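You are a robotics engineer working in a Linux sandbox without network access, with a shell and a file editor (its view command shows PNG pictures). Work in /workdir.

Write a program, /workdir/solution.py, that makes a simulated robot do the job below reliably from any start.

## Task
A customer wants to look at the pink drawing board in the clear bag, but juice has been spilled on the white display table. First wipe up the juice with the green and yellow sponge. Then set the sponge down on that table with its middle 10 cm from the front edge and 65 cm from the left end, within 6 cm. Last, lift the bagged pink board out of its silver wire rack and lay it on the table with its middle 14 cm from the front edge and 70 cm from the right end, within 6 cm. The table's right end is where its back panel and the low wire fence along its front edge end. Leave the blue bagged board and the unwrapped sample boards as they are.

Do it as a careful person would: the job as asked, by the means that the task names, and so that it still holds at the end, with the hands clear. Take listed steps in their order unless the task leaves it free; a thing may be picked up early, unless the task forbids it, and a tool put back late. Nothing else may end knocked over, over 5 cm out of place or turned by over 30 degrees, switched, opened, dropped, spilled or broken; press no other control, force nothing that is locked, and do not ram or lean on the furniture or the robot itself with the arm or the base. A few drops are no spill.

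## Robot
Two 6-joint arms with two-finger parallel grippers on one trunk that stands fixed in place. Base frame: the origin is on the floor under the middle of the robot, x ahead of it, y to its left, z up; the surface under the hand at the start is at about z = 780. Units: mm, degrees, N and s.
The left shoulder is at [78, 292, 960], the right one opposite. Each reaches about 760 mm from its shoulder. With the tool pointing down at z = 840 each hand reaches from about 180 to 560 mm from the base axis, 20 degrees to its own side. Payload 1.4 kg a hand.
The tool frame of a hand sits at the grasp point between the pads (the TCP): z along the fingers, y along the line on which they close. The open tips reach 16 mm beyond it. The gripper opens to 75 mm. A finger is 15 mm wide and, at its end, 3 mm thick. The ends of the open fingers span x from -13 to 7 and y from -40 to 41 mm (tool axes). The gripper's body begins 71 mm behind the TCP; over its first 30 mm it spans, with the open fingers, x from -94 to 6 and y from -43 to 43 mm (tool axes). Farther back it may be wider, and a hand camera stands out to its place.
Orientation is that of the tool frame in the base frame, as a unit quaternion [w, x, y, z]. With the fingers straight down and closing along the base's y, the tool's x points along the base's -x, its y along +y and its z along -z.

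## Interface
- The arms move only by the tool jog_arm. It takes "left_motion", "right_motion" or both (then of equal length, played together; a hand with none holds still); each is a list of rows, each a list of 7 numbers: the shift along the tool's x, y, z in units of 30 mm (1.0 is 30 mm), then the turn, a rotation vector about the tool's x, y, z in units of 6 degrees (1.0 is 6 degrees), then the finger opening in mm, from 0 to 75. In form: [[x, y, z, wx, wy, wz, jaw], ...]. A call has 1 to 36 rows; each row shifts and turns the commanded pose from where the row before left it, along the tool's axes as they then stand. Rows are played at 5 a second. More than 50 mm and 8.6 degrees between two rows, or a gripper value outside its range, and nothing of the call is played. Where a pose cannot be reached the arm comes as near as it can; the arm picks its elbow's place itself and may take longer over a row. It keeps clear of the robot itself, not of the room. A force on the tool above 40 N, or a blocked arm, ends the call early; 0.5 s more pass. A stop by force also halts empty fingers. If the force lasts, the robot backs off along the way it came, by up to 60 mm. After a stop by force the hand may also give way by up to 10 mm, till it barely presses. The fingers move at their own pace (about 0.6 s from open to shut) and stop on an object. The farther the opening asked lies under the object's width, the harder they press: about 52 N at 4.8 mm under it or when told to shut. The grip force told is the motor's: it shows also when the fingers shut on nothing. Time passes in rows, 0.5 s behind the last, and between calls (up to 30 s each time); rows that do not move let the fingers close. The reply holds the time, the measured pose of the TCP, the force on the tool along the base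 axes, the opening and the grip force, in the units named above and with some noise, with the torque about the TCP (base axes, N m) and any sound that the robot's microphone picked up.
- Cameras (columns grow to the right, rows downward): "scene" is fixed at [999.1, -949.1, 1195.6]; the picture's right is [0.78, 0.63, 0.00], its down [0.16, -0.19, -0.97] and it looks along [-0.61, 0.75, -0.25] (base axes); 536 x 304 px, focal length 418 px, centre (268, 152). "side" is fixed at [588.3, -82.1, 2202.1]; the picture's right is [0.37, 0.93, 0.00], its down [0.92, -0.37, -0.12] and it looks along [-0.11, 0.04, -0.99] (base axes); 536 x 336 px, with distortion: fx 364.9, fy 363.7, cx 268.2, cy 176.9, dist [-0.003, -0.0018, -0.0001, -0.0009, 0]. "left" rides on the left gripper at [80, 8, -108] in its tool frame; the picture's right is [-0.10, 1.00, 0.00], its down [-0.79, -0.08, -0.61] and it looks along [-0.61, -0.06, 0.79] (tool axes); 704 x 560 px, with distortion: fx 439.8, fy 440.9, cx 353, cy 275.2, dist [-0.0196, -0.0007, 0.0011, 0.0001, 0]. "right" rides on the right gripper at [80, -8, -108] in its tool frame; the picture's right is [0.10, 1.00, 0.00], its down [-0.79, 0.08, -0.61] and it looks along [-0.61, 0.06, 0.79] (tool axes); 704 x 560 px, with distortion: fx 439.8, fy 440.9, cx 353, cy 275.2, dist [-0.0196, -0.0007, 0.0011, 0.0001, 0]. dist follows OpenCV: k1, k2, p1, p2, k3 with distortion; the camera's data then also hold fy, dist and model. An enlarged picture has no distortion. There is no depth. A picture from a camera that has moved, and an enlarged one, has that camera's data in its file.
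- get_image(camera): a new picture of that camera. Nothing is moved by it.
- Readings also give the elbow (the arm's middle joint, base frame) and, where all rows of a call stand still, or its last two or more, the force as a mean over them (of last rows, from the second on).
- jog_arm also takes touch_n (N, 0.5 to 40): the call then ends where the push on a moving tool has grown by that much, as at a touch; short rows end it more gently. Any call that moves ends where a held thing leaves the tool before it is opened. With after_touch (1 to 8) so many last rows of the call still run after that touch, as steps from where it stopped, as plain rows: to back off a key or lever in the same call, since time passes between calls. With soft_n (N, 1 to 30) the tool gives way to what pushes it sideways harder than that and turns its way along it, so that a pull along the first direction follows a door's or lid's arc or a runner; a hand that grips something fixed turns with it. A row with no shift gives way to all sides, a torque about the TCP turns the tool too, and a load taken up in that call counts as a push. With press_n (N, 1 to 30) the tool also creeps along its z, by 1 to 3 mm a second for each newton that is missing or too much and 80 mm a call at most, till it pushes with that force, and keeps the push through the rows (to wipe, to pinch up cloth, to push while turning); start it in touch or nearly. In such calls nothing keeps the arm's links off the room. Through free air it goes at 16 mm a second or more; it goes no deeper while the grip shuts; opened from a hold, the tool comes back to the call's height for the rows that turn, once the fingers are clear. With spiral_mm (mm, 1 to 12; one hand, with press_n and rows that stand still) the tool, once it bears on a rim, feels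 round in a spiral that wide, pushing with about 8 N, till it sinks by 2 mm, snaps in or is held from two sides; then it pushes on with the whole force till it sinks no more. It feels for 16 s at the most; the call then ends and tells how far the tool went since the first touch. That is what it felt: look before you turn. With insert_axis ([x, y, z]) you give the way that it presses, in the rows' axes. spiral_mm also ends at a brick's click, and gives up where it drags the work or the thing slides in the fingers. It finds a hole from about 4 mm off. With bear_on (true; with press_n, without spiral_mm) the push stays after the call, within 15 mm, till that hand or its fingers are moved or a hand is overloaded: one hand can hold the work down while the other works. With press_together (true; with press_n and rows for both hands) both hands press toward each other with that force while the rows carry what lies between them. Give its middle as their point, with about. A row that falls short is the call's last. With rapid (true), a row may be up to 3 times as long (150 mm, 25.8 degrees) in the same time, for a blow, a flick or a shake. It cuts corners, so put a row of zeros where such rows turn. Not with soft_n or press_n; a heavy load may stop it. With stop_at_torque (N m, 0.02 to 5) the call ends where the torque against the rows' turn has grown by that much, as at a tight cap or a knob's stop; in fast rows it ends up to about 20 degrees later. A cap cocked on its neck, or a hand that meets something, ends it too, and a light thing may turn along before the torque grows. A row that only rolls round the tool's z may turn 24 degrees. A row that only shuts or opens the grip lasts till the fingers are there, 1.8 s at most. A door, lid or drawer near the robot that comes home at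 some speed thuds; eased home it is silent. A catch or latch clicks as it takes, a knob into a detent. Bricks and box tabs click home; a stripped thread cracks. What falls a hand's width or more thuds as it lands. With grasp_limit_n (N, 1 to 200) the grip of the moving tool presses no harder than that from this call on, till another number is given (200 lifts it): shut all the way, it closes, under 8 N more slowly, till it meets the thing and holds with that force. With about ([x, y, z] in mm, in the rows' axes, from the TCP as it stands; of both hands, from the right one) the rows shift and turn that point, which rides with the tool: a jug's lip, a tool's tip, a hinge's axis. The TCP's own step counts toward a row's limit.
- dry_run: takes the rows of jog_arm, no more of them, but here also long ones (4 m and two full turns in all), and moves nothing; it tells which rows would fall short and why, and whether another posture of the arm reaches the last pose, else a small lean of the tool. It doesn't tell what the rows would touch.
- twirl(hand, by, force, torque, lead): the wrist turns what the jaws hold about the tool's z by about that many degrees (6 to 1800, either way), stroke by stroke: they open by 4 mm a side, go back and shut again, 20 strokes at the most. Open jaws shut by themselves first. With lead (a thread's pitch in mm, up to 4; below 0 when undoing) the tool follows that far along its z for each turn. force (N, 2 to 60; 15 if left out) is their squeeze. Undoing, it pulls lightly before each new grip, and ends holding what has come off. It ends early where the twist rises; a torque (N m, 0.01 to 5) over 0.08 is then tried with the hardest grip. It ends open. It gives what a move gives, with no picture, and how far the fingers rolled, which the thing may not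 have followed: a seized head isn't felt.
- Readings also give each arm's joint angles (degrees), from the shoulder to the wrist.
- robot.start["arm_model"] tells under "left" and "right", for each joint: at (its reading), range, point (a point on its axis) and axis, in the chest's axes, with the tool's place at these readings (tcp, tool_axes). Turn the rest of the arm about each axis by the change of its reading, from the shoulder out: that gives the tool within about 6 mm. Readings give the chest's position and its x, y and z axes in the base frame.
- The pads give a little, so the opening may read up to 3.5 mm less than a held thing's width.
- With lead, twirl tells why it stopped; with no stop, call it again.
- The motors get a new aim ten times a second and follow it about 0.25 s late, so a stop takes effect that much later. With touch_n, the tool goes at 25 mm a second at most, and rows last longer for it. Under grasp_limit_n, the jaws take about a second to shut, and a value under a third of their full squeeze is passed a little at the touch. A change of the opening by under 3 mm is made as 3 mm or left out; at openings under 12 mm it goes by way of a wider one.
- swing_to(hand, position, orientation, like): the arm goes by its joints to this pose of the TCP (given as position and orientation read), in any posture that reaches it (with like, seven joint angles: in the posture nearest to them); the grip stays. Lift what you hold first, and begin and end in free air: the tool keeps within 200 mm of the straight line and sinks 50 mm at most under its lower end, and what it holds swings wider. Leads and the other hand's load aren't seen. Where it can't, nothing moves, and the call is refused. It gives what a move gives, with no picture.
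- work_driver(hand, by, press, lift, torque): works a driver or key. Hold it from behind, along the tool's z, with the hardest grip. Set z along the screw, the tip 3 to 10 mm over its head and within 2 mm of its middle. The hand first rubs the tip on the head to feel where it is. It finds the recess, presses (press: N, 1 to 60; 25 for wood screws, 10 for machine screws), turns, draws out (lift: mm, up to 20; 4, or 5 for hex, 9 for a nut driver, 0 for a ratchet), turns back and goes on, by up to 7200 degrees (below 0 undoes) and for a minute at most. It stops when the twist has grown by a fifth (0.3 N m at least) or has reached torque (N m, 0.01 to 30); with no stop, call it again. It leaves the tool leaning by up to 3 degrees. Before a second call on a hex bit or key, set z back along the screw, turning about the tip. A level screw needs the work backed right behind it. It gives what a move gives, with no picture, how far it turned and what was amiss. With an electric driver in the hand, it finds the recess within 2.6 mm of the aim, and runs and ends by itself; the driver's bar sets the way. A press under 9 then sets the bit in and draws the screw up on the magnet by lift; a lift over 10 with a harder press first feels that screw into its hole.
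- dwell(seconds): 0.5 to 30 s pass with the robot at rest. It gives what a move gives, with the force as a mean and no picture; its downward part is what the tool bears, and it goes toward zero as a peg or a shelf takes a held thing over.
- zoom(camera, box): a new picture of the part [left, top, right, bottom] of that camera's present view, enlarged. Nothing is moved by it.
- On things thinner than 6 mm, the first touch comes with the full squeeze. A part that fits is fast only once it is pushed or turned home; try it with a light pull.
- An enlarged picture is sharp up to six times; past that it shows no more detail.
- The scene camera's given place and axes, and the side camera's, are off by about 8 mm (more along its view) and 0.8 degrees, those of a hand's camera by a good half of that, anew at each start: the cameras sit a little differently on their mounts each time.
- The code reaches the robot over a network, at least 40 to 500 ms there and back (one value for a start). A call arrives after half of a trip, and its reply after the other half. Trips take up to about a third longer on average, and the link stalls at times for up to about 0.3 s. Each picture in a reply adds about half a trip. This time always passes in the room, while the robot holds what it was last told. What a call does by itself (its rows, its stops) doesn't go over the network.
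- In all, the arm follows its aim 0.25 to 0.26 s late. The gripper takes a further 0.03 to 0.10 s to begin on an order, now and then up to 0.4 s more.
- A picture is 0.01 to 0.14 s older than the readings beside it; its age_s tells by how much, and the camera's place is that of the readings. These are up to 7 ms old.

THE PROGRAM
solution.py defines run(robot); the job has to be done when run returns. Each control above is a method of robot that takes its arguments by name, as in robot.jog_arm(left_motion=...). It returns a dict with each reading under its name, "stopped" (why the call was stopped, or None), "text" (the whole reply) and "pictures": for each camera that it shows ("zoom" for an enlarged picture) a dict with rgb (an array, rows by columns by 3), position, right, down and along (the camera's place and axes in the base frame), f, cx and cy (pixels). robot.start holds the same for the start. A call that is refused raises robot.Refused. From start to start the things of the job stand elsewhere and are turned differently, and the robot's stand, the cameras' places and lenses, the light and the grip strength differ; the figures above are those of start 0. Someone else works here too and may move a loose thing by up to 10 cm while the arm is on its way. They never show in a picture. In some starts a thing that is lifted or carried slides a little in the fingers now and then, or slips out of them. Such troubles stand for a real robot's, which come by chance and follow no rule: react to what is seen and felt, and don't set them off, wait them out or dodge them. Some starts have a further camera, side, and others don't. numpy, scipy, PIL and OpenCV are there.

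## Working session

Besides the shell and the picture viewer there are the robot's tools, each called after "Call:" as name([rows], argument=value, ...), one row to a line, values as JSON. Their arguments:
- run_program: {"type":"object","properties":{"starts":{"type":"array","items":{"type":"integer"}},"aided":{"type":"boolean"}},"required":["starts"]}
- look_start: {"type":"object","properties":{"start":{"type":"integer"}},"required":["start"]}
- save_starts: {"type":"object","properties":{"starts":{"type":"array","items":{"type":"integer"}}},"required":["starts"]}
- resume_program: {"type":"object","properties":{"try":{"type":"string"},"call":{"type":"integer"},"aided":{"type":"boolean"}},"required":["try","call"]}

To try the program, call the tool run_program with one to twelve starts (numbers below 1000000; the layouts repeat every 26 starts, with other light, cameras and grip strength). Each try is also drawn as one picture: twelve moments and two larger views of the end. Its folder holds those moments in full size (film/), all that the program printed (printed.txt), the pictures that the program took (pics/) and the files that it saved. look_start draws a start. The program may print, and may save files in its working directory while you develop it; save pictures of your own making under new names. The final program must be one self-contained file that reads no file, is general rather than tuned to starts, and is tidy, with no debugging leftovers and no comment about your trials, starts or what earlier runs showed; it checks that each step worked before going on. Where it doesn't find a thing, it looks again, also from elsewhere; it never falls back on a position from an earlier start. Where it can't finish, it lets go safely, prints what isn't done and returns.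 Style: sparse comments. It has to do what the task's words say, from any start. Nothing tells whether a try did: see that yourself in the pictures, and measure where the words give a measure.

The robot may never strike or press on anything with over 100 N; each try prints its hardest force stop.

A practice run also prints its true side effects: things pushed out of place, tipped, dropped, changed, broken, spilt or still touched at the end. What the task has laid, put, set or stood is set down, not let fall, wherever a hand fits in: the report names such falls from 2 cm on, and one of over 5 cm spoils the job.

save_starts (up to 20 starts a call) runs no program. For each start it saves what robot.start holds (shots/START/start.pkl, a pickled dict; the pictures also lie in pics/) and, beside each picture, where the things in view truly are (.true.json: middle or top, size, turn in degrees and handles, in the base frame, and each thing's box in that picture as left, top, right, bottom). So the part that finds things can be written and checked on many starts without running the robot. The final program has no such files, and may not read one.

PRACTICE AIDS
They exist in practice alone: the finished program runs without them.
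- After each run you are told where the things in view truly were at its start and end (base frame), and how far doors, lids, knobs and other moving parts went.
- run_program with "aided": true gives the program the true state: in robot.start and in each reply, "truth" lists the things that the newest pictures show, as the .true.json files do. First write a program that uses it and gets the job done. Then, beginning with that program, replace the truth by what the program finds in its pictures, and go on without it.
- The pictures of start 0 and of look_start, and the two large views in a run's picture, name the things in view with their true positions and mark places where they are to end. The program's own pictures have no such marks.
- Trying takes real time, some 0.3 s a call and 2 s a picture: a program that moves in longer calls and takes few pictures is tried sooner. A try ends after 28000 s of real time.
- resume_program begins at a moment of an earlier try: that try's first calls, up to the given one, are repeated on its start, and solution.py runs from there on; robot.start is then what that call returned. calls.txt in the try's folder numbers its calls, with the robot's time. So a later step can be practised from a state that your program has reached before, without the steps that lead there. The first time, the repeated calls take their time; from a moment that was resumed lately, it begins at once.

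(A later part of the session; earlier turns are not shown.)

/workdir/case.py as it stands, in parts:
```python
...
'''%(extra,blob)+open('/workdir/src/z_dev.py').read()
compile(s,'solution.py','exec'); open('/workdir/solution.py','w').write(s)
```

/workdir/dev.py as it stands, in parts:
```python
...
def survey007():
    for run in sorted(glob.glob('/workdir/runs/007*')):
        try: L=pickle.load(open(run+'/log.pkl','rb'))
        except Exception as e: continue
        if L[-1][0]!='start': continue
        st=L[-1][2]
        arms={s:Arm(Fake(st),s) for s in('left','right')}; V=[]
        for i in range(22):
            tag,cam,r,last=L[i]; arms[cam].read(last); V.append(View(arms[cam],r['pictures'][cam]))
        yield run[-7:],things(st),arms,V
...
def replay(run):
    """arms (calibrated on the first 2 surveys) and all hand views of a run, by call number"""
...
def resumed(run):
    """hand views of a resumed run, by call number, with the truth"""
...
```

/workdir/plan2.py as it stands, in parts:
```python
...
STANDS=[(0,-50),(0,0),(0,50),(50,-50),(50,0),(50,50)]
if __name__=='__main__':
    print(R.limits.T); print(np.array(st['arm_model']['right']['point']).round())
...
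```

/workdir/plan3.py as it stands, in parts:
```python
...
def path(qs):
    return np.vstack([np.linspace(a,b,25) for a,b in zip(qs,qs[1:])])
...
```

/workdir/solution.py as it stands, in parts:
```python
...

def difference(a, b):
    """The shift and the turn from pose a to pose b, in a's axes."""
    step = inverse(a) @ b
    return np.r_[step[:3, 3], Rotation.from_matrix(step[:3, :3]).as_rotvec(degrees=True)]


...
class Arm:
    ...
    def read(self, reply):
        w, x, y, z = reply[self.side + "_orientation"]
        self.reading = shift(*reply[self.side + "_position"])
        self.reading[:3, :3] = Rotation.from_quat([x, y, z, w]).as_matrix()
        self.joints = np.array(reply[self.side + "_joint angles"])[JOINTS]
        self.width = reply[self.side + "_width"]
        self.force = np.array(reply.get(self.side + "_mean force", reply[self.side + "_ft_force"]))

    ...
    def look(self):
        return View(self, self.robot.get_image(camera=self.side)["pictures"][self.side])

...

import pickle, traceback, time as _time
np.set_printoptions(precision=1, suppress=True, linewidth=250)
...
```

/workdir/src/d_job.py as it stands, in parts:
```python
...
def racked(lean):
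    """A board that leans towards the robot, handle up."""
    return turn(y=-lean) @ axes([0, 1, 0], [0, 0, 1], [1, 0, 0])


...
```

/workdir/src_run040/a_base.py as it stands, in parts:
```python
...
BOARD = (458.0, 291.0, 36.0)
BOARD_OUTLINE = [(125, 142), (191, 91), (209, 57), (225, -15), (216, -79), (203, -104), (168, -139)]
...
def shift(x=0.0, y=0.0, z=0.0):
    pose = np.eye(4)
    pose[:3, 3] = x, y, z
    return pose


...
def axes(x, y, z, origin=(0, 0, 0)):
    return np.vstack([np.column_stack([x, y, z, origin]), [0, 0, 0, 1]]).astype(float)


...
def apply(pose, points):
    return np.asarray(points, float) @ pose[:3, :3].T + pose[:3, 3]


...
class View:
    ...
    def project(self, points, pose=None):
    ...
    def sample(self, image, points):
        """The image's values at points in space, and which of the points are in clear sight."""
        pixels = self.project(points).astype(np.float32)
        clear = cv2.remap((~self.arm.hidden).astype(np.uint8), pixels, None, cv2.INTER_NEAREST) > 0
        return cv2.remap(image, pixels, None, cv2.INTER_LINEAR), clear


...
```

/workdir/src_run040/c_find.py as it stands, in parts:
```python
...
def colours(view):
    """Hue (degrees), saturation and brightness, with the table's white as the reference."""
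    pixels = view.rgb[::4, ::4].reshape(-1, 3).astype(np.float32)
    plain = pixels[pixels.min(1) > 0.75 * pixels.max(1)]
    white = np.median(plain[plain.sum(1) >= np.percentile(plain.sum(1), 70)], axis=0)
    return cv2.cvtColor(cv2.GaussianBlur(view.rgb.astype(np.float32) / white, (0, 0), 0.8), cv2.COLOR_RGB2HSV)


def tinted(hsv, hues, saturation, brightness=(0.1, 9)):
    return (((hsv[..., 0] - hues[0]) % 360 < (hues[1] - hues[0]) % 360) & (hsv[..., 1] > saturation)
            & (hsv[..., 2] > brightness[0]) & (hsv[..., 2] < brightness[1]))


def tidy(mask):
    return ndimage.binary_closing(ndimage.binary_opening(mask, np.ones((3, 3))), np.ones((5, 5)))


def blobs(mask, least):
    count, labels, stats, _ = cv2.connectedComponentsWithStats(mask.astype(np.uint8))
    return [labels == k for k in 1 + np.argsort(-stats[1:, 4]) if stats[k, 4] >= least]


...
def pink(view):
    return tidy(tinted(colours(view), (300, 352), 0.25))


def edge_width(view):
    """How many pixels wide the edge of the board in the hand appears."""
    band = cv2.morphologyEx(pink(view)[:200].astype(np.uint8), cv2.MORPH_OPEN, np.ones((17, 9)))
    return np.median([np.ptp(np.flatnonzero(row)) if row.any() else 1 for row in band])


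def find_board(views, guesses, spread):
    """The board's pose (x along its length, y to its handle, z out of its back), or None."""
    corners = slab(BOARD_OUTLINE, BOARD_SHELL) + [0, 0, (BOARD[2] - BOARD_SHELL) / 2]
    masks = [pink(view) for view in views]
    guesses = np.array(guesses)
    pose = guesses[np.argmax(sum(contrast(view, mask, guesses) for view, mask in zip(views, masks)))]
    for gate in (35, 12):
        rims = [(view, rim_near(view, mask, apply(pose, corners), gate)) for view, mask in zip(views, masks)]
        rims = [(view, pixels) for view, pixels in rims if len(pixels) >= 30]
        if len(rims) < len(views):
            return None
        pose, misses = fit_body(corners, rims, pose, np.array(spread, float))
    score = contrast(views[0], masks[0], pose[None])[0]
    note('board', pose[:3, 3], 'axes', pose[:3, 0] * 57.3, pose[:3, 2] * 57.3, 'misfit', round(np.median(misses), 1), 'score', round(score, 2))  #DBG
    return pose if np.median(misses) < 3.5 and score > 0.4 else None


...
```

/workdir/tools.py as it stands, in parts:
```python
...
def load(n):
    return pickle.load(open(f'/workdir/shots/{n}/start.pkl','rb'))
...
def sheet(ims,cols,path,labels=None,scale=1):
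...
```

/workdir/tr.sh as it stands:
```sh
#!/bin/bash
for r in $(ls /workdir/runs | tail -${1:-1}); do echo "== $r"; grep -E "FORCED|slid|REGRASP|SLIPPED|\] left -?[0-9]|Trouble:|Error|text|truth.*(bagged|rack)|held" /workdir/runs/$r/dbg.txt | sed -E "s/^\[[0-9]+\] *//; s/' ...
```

View /tmp/s.png

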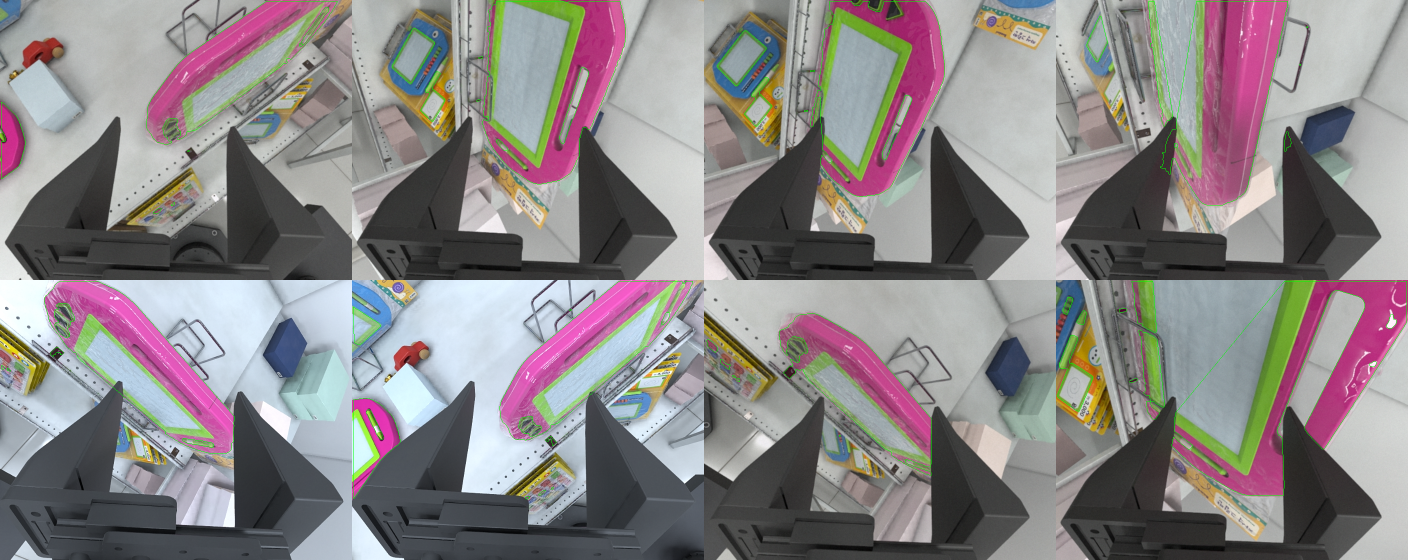

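```bash
cd /workdir && cat > /tmp/u.py <<'E'
import sys; sys.path.insert(0,'/workdir')
from dev import *
import dev, io, contextlib
old=dev.pink
def mk(sat,gs):
    def board_mask(view):
        hsv=colours(view)
        mask = tinted(hsv,(300,352),sat).astype(np.uint8)
        for frame in blobs(tinted(hsv, (65, 125), gs), 300):
            cv2.fillConvexPoly(mask, cv2.convexHull(cv2.findNonZero(frame.astype(np.uint8))), 1)
        return tidy(mask)
    return board_mask
guesses = [shift(x, y) @ racked(lean) @ shift(0, BOARD[1] / 2, BOARD[2] / 2) for x in range(40, 240, 15) for y in range(-620, -200, 20) for lean in range(5, 75, 10)]
for run,pairs in(('057',[(136,138),(140,142),(144,146),(148,150)]),('046',[(22,25)])):
    arms,V,T=resumed(run); o=arms['right'].origin
    for a,b in pairs:
        t=T[a]['bagged drawing board']; print(run,a,b,'truth',np.array(t['centre'])-o,t['tilt'])
        for name,f in(('old',old),('new',mk(.25,.2)),('pale',mk(.15,.15))):
            dev.pink=f; print('  ',name,end=' '); find_board([V[a],V[b]],guesses,[30,30,30,10,10,10])
E
python /tmp/u.py | sed -E 's/ +/ /g'
```

```text
057 136 138 truth [ 73.6 -465. 157.6] 90
 old board [ 47.5 -440.6 167.2] axes [-2.3 56.7 7.7] [56.2 0.8 11.3] misfit 2.2 score 0.07
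 new board [ 78.3 -465.4 153.3] axes [ 1.3 57.3 -1.2] [57.3 -1.3 -0.6] misfit 0.9 score 0.49
 pale board [ 76.6 -464.4 153.5] axes [ 1.4 57.3 -0.7] [57.3 -1.5 -1.4] misfit 1.0 score 0.64
057 140 142 truth [ 73.6 -465. 157.6] 90
 old board [ 49.9 -445.2 165.4] axes [-1.9 56.8 7.5] [56.4 0.5 10.3] misfit 2.4 score 0.05
 new board [ 78.1 -466.2 152.8] axes [ 1.5 57.3 -0.9] [57.3 -1.5 -0.2] misfit 1.0 score 0.49
 pale board [ 76.4 -465.2 153.2] axes [ 1.5 57.3 -0.5] [57.3 -1.5 -1.2] misfit 1.2 score 0.63
057 144 146 truth [ 73.6 -465. 157.6] 90
 old board [ 134.8 -482.2 156.2] axes [ 2.1 57.3 -0.4] [52.8 -1.8 22.3] misfit 1.2 score 0.38
 new board [ 160.6 -508.4 78.4] axes [ 4.7 54.7 -16.3] [27. 12.3 49. ] misfit 3.5 score 0.31
 pale board [ 154.1 -507.8 86.1] axes [ 6.6 54.3 -17.1] [27.1 12.1 49. ] misfit 3.7 score 0.4
057 148 150 truth [ 73.6 -465. 157.6] 90
 old board [ 128. -478.4 154.2] axes [ 1.8 57.3 -0. ] [53.8 -1.7 19.8] misfit 1.3 score 0.43
 new board [ 79.5 -464.3 151.2] axes [ 0.6 57.3 0.4] [57.3 -0.6 -0.2] misfit 1.0 score 0.49
 pale board [ 79.5 -463.4 151.6] axes [ 0.4 57.3 0.5] [57.3 -0.4 -0.6] misfit 0.9 score 0.48
046 22 25 truth [ 39.5 -417. 161.1] 90
 old board [ 51.9 -310.9 276.5] axes [ 3.2 56.9 -6. ] [52.5 -0.5 23. ] misfit 0.7 score 0.24
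 new board [ 64.7 -412.4 154.8] axes [ 1. 57.2 -2.7] [57.3 -1. -0.5] misfit 1.5 score 0.72
 pale board [ 63.8 -411.6 155.4] axes [ 1.1 57.2 -2.6] [57.3 -1.2 -0.9] misfit 1.6 score 0.79
```

```bash
cd /workdir && cat > /tmp/cmp.py <<'E'
import sys, pickle, glob, numpy as np, cv2
from multiprocessing import Pool
def one(d):
    src=open(d+'/solution.py').read().split('import pickle, traceback')[0]
    last={}
    def note(*a):
        if a and a[0]=='board': last['s']=a[-1]
    ns={'note':note,'told':lambda *a:None,'inhand':lambda a:a.look()}; exec(src,ns)
    L=pickle.load(open(d+'/log.pkl','rb'))
    class R:
        Refused=KeyError
        def __init__(s): s.start=L[0][1]; s.n=0
        def __getattr__(s,name):
            def call(**k):
                s.n+=1; e=L[s.n]; assert e[0]==name,(e[0],name); return e[2]
            return call
    old=ns['pink']; fb=ns['find_board']; out=[]
    def new(view):
        hsv=ns['colours'](view); mask=old(view).astype(np.uint8)
        for frame in ns['blobs'](ns['tinted'](hsv,(65,125),0.2),300):
            cv2.fillConvexPoly(mask,cv2.convexHull(cv2.findNonZero(frame.astype(np.uint8))),1)
        return ns['tidy'](mask)
    def both(v,g,s):
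        a=fb(v,g,s); sa=last.get('s'); ns['pink']=new; b=fb(v,g,s); ns['pink']=old
        if a is None or b is None: out.append('%s/%s'%('-' if a is None else sa,'-' if b is None else last['s']))
        else:
            e=ns['difference'](a@ns['HANDLE'],b@ns['HANDLE']); out.append('%.0f,%.0f(%.2f)'%(np.linalg.norm(e[:3]),np.linalg.norm(e[3:]),last['s']))
        return a
    ns['find_board']=both
    try: ns['run'](R())
    except Exception as e: out.append(repr(e))
    return d.split('/')[-1]+' '+' '.join(out)
if __name__=='__main__':
    for l in Pool(4).map(one,sorted(glob.glob('/workdir/runs/040*')+glob.glob('/workdir/runs/023*'))): print(l)
E
python /tmp/cmp.py
```

```text
023_start105 0,0(0.66) 0,0(0.64) 0,0(0.65) 0,0(0.85) 1,0(0.98) 0,0(0.91) 0,0(0.90) 0,0(0.90)
023_start219 0,0(0.74) 0,0(0.72) 0,0(0.73) 0,0(0.86) 4,1(0.95) 1,0(0.90) 2,1(0.90) 1,0(0.90)
023_start26 0,0(0.66) 0,0(0.70) 0,0(0.66) 1,0(0.83) 1,0(0.95) 0,0(0.90) 0,0(0.88) 0,0(0.88)
023_start28 0,0(0.69) 0,0(0.69) 0,0(0.69) 1,0(0.85) 0,0(0.95) 0,0(0.90) 0,0(0.90) 0,0(0.90)
023_start30 0,0(0.70) 0,0(0.71) 0,0(0.71) 19,8(0.76) 0,0(0.90) 0,0(0.90) 0,0(0.89) 0,0(0.88)
023_start31 0,0(0.72) 0,0(0.72) 0,0(0.72) 1,0(0.84) 0,0(0.95) 0,0(0.90) 0,0(0.90) 0,0(0.90)
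023_start330 0,0(0.68) 0,0(0.69) 0,0(0.68) 0,0(0.86) 1,0(0.95) 1,0(0.90) 0,0(0.89) 1,0(0.88)
023_start35 0,0(0.74) 0,0(0.68) 1,1(0.67) 1,0(0.86) 1,0(0.95) 0,0(0.90) 0,0(0.90) 0,0(0.90)
023_start40 0,0(0.43) 0,0(0.43) 0,0(0.43) 21,9(0.81) 1,1(0.95) 0,0(0.92) 1,0(0.91) 1,0(0.91)
023_start441 0,0(0.65) 0,0(0.65) 0,0(0.64) 1,0(0.87) 0,0(0.95) 1,0(0.93) 0,0(0.90) 2,1(0.90)
023_start46 0,0(0.70) 0,0(0.67) 0,0(0.67) 1,0(0.82) 1,0(0.98) 1,0(0.90) 0,0(0.90) 0,0(0.90)
023_start58 NameError("name 'traceback' is not defined")
040_start1003 0,0(0.64) 0,0(0.64) 0,0(0.64) 2,1(0.82) 1,0(0.98) 2,0(0.90) 1,0(0.90) 0,0(0.90)
040_start10102 0,0(0.43) 0,0(0.43) 0,0(0.43) -/0.65 1,0(0.64) 0,0(0.97) 0,0(0.90) 0,0(0.90) 0,0(0.90)
040_start2010 0,0(0.64) 0,0(0.64) 0,0(0.64) 0,0(0.84) 1,0(0.93) 1,0(0.90) 1,0(0.90) 1,0(0.90)
040_start3021 0,0(0.69) 0,0(0.69) 0,0(0.69) 1,1(0.86) 0,0(0.98) 0,0(0.90) 0,0(0.89) 1,0(0.89)
040_start4036 0,0(0.73) 0,0(0.71) 0,0(0.72) 0,0(0.90) 0,0(0.95) 0,0(0.89) 1,0(0.88) 1,0(0.90)
040_start46 0,0(0.67) 0,0(0.66) 0,0(0.66) 0,0(0.86) 0,0(0.95) 0,0(0.93) 0,0(0.90) 0,0(0.90)
040_start5047 0,0(0.69) 0,0(0.69) 0,0(0.69) 1,0(0.88) 1,1(0.95) 1,0(0.93) 1,0(0.90) 1,0(0.90)
040_start58 0,0(0.74) 0,0(0.72) 0,0(0.74) 0,0(0.87) 0,0(0.95) 1,0(0.93) 3,1(0.90) 0,0(0.90)
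040_start6058 0,0(0.66) 0,0(0.67) 0,0(0.67) 2,1(0.79) 1,0(0.95) 1,0(0.88) 0,0(0.86) 0,0(0.86)
040_start7069 0,0(0.69) 0,0(0.67) 0,0(0.69) 0,0(0.89) 1,0(0.98) 1,0(0.91) 1,0(0.90) 0,0(0.90)
040_start8080 0,0(0.68) 0,0(0.68) 0,0(0.69) 1,0(0.86) 4,2(0.95) 0,0(0.90) 0,0(0.90) 1,0(0.90)
```

```bash
cd /workdir && python - <<'E'
p='src/c_find.py'
s=open(p).read()
def rep(a,b):
    global s
    assert s.count(a)==1,(s.count(a),a)
    s=s.replace(a,b)
rep('''def edge_width(view):''','''def board_mask(view):
    """The board's pink shell together with the screen in its green frame."""
    mask = pink(view).astype(np.uint8)
    for frame in blobs(tinted(colours(view), (65, 125), 0.2), 300):
        cv2.fillConvexPoly(mask, cv2.convexHull(cv2.findNonZero(frame.astype(np.uint8))), 1)
    return tidy(mask)


def edge_width(view):''')
rep("masks = [pink(view) for view in views]","masks = [board_mask(view) for view in views]")
open(p,'w').write(s)
E
cat > /tmp/sc.py <<'E'
import sys, re, glob; sys.path.insert(0,'/workdir')
from dev import *
from multiprocessing import Pool
def parts(view,pose):
    mask=board_mask(view)
    ring = np.array(BOARD_OUTLINE + [(-x, y) for x, y in BOARD_OUTLINE[::-1]], float)
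    ring = np.vstack(np.linspace(ring, np.roll(ring, 1, axis=0), 3, endpoint=False)); o=[]
    for margin in (-15,35):
        points = np.c_[ring * (1 + 2 * margin / np.array(BOARD[:2])), np.zeros(len(ring))]
        v,c=view.sample(mask.astype(np.float32),apply(pose,points)[None]); o+=[(v*c).mean(),c.mean()]
    return o
def one(r):
    d='/workdir/runs/'+r
    arms,V,T=resumed(r[:3]) if int(r[:3])>42 else replay(d)
    out=[]; over=None
    for n,p,a,b,m in re.findall(r'\[(\d+)\] board \[(.*?)\] axes \[(.*?)\] \[(.*?)\] misfit (\S+)',open(d+'/dbg.txt').read()):
        n=int(n); p,a,b=(np.array(x.split(),float) for x in(p,a,b)); a/=np.linalg.norm(a); b/=np.linalg.norm(b)
        pose=axes(a,np.cross(b,a),b,p); v=V[n]
        if v.arm.side=='right':
            ks=[k for k in V if k<=n and V[k].arm.side=='right' and V[k].joints[0]>-46 and abs(V[k].joints[5])>100]; v=V[max(ks)]
        t=[T[k]['bagged drawing board'] for k in sorted(T,key=lambda k:abs(k-n)) if 'bagged drawing board' in T[k]][0]
        err=np.linalg.norm(np.array(t['centre'])-v.arm.origin-p)
        i,ci,o,co=parts(v,pose); out.append((r,n,v.arm.side[0],err,float(m),i-o,ci,i/max(ci,.01)-o/max(co,.01)))
    return out
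if __name__=='__main__':
    rs=[r.split('/')[-1] for r in sorted(glob.glob('/workdir/runs/04[02]*')+glob.glob('/workdir/runs/05[0-578]*')+glob.glob('/workdir/runs/023_start40'))]
    R=sum(Pool(4).map(one,rs),[])
    good=[x for x in R if x[3]<32]; bad=[x for x in R if x[3]>=32 and x[4]<3.5]
    f=lambda x:'%s %d %s err %.0f mis %.1f score %.2f vis %.2f norm %.2f'%x
    print(len(good),len(bad)); print('true, lowest norm'); [print(f(x)) for x in sorted(good,key=lambda x:x[7])[:10]]
    print('true, lowest vis'); [print(f(x)) for x in sorted(good,key=lambda x:x[6])[:4]]
    print('false, highest norm'); [print(f(x)) for x in sorted([b for b in bad if b[6]>.35],key=lambda x:-x[7])[:14]]
E
python /tmp/sc.py
```

```text
180 90
true, lowest norm
057_start30 123 r err 32 mis 2.1 score 0.12 vis 1.00 norm 0.05
057_start30 142 r err 32 mis 2.4 score 0.14 vis 1.00 norm 0.08
057_start30 161 r err 32 mis 2.2 score 0.14 vis 1.00 norm 0.08
057_start30 104 r err 32 mis 2.3 score 0.14 vis 1.00 norm 0.08
058_start10102 55 r err 28 mis 3.3 score 0.43 vis 0.95 norm 0.44
040_start5047 73 r err 9 mis 0.6 score 0.69 vis 1.00 norm 0.54
040_start5047 75 r err 9 mis 0.7 score 0.69 vis 1.00 norm 0.54
040_start5047 80 r err 9 mis 0.6 score 0.70 vis 1.00 norm 0.54
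040_start46 74 r err 9 mis 0.7 score 0.66 vis 0.98 norm 0.55
040_start46 77 r err 10 mis 0.7 score 0.65 vis 0.98 norm 0.56
true, lowest vis
023_start40 72 r err 21 mis 0.5 score 0.43 vis 0.55 norm 0.77
023_start40 74 r err 21 mis 0.8 score 0.43 vis 0.55 norm 0.77
023_start40 77 r err 21 mis 0.7 score 0.43 vis 0.55 norm 0.77
040_start10102 74 r err 25 mis 0.5 score 0.43 vis 0.55 norm 0.77
false, highest norm
040_start10102 114 l err 51 mis 2.9 score 0.69 vis 0.95 norm 0.70
055_start30 103 r err 124 mis 2.7 score 0.64 vis 0.98 norm 0.65
055_start30 108 r err 102 mis 1.8 score 0.64 vis 1.00 norm 0.60
055_start30 96 r err 102 mis 1.8 score 0.63 vis 1.00 norm 0.60
055_start30 91 r err 102 mis 2.9 score 0.63 vis 1.00 norm 0.60
058_start10102 43 r err 49 mis 2.3 score 0.33 vis 0.62 norm 0.54
058_start10102 35 r err 79 mis 2.2 score 0.49 vis 0.76 norm 0.53
057_start30 146 r err 64 mis 1.2 score 0.38 vis 0.69 norm 0.52
057_start30 169 r err 57 mis 1.5 score 0.45 vis 0.81 norm 0.51
057_start30 131 r err 56 mis 1.3 score 0.44 vis 0.81 norm 0.48
057_start30 150 r err 56 mis 1.3 score 0.43 vis 0.81 norm 0.47
057_start30 112 r err 56 mis 1.3 score 0.42 vis 0.81 norm 0.46
057_start30 171 r err 54 mis 1.2 score 0.36 vis 0.74 norm 0.45
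057_start30 114 r err 53 mis 1.2 score 0.36 vis 0.74 norm 0.45
```

```bash
cd /workdir && cat > /tmp/h.py <<'E'
import sys; sys.path.insert(0,'/workdir')
from dev import *
arms,V,T=resumed('050'); print(arms['right'].origin,[(k,V[k].arm.side[0]) for k in V])
arms,V,T=resumed('043'); ims=[]
arms2,V2,T2=resumed('050')
for v in (V[19],V[22],V2[47]):
    im=cv2.resize(v.rgb,None,fx=2,fy=2,interpolation=cv2.INTER_CUBIC)
    for x,h in ((30,95),(170,165),(230,165)):
        P=v.project(np.array([[x,-464-55,5],[x,-464-55,h],[x,-464+55,h],[x,-464+55,5]],float))
        cv2.polylines(im,[np.round(2*P+0.5).astype('i4')],False,(255,0,0),1)
    ims.append(im[:600,300:1200])
sheet(ims,2,'/tmp/s.png',None,0.75)
E
python /tmp/h.py
```

```text
[411.5   0.  769.9] [(3, 'r'), (5, 'r'), (7, 'r'), (10, 'r'), (11, 'r'), (13, 'r'), (14, 'r'), (18, 'l'), (20, 'l'), (22, 'l'), (24, 'l'), (26, 'l'), (28, 'l'), (30, 'r'), (32, 'r'), (34, 'r'), (37, 'r'), (38, 'r'), (40, 'r'), (41, 'r'), (43, 'r'), (44, 'r'), (46, 'r'), (47, 'r'), (49, 'r'), (52, 'r'), (54, 'r'), (56, 'l'), (61, 'l'), (64, 'l'), (67, 'l'), (73, 'l'), (76, 'l'), (81, 'l')]
```

View /tmp/s.png

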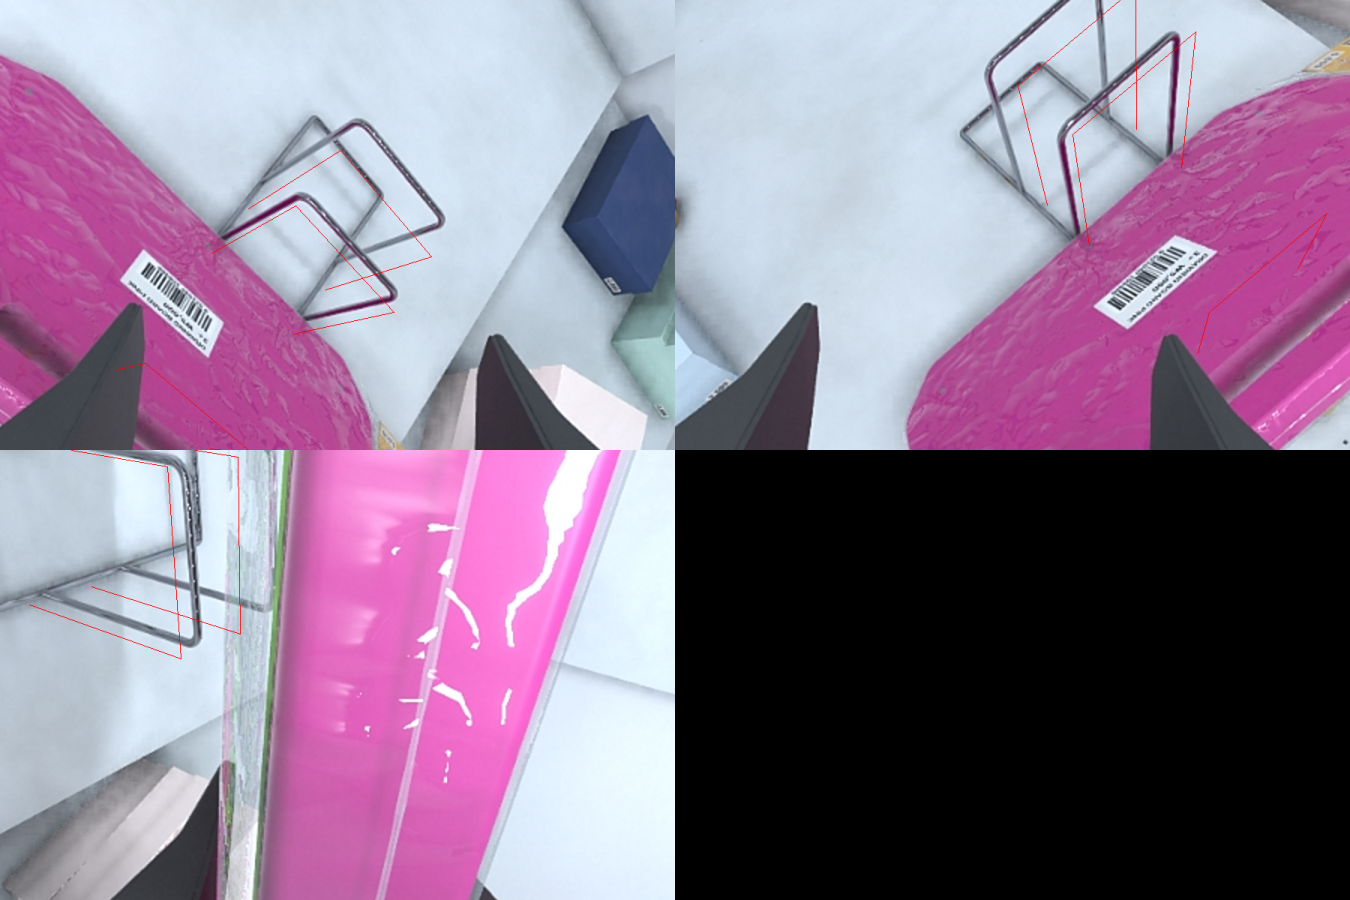

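```bash
cd /workdir; ls; wc -l src/*; cat build.py; cat case.py
```

```text
__pycache__
build.py
calib0.py
calib1.py
case.py
dbg.sh
dev.py
exp
final_v1.py
kin.py
lib0.py
mk.py
mkstate.py
pics
plan1.py
plan2.py
plan3.py
plan4.py
runs
shots
solution.py
src
src_run040
start0
sum.py
tips0.py
tools.py
tr.sh
view
  273 src/a_base.py
  114 src/b_calib.py
  183 src/c_find.py
  435 src/d_job.py
   44 src/z_dev.py
 1049 total
import sys, dev
if len(sys.argv)>1 and sys.argv[1]=='final': s=dev.source(True)
else: s=dev.source()+''.join(open(f).read() for f in sys.argv[1:])+open('/workdir/src/z_dev.py').read()
compile(s,'solution.py','exec'); open('/workdir/solution.py','w').write(s); print(len(s.splitlines()),'lines')
"""case.py RUN 'python overrides' : dev build that resumes at lay_board"""
import sys, dev, base64, zlib
run, extra = sys.argv[1], sys.argv[2] if len(sys.argv)>2 else ''
blob=base64.b64encode(zlib.compress(open('/workdir/exp/state_%s.pkl'%run,'rb').read())).decode()
s=dev.source()+'''

FORCE = []   # (number of lifting move, row, rows open or 0 for a drop)
STOP = None
%s
import base64, zlib
def _job(self, robot):
    st = pickle.loads(zlib.decompress(base64.b64decode(%r)))
    for k, v in st.items():
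        if k in ('left', 'right'):
            a = Arm.__new__(Arm); a.__dict__.update(v); a.robot = robot; v = a
        setattr(self, k, v)
Job.__init__ = _job; Job.first_grasp = None
Job.measure_table = Job.wipe = Job.set_sponge_down = lambda self: None
_rec = {'k': 0}
class _Bad:
    def __init__(s, robot, arm): s.r, s.arm = robot, arm
_play = Arm.play
def _test_play(self, postures, **k):
    up = self.side == 'right' and self.least_width == 20 and self.jaw == 0 and self.true(postures[-1])[2, 3] > self.true(self.aim)[2, 3] + 20
    if up:
        _rec['k'] += 1
        for n, row, length in FORCE:
            if n == _rec['k']:
                real = self.robot
                class Once:
                    def jog_arm(_, right_motion, **o):
                        for i in range(row, row + length if length else len(right_motion)):
                            if i < len(right_motion): right_motion[i][6] = 38.0 if length else 45.0
                        if not length: right_motion += [[0.0] * 7] * 4
                        return real.jog_arm(right_motion=right_motion, **o)
                self.robot = Once(); note('FORCED', n, row, length)
                try: return _play(self, postures, **k)
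                finally: self.robot = real
    return _play(self, postures, **k)
Arm.play = _test_play
if STOP == 'drop':
    def _lay(self):
        self.left.swing(OVER_BOARD[0])
        try: self.lift_board()
        except Slipped: self.clear_right_hand()
        for v in self.right.looks(OVER_RACK, 1): told('bagged drawing board', 'three-hoop board rack', 'tall gift box')
    Job.lay_board = _lay
'''%(extra,blob)+open('/workdir/src/z_dev.py').read()
compile(s,'solution.py','exec'); open('/workdir/solution.py','w').write(s)
```

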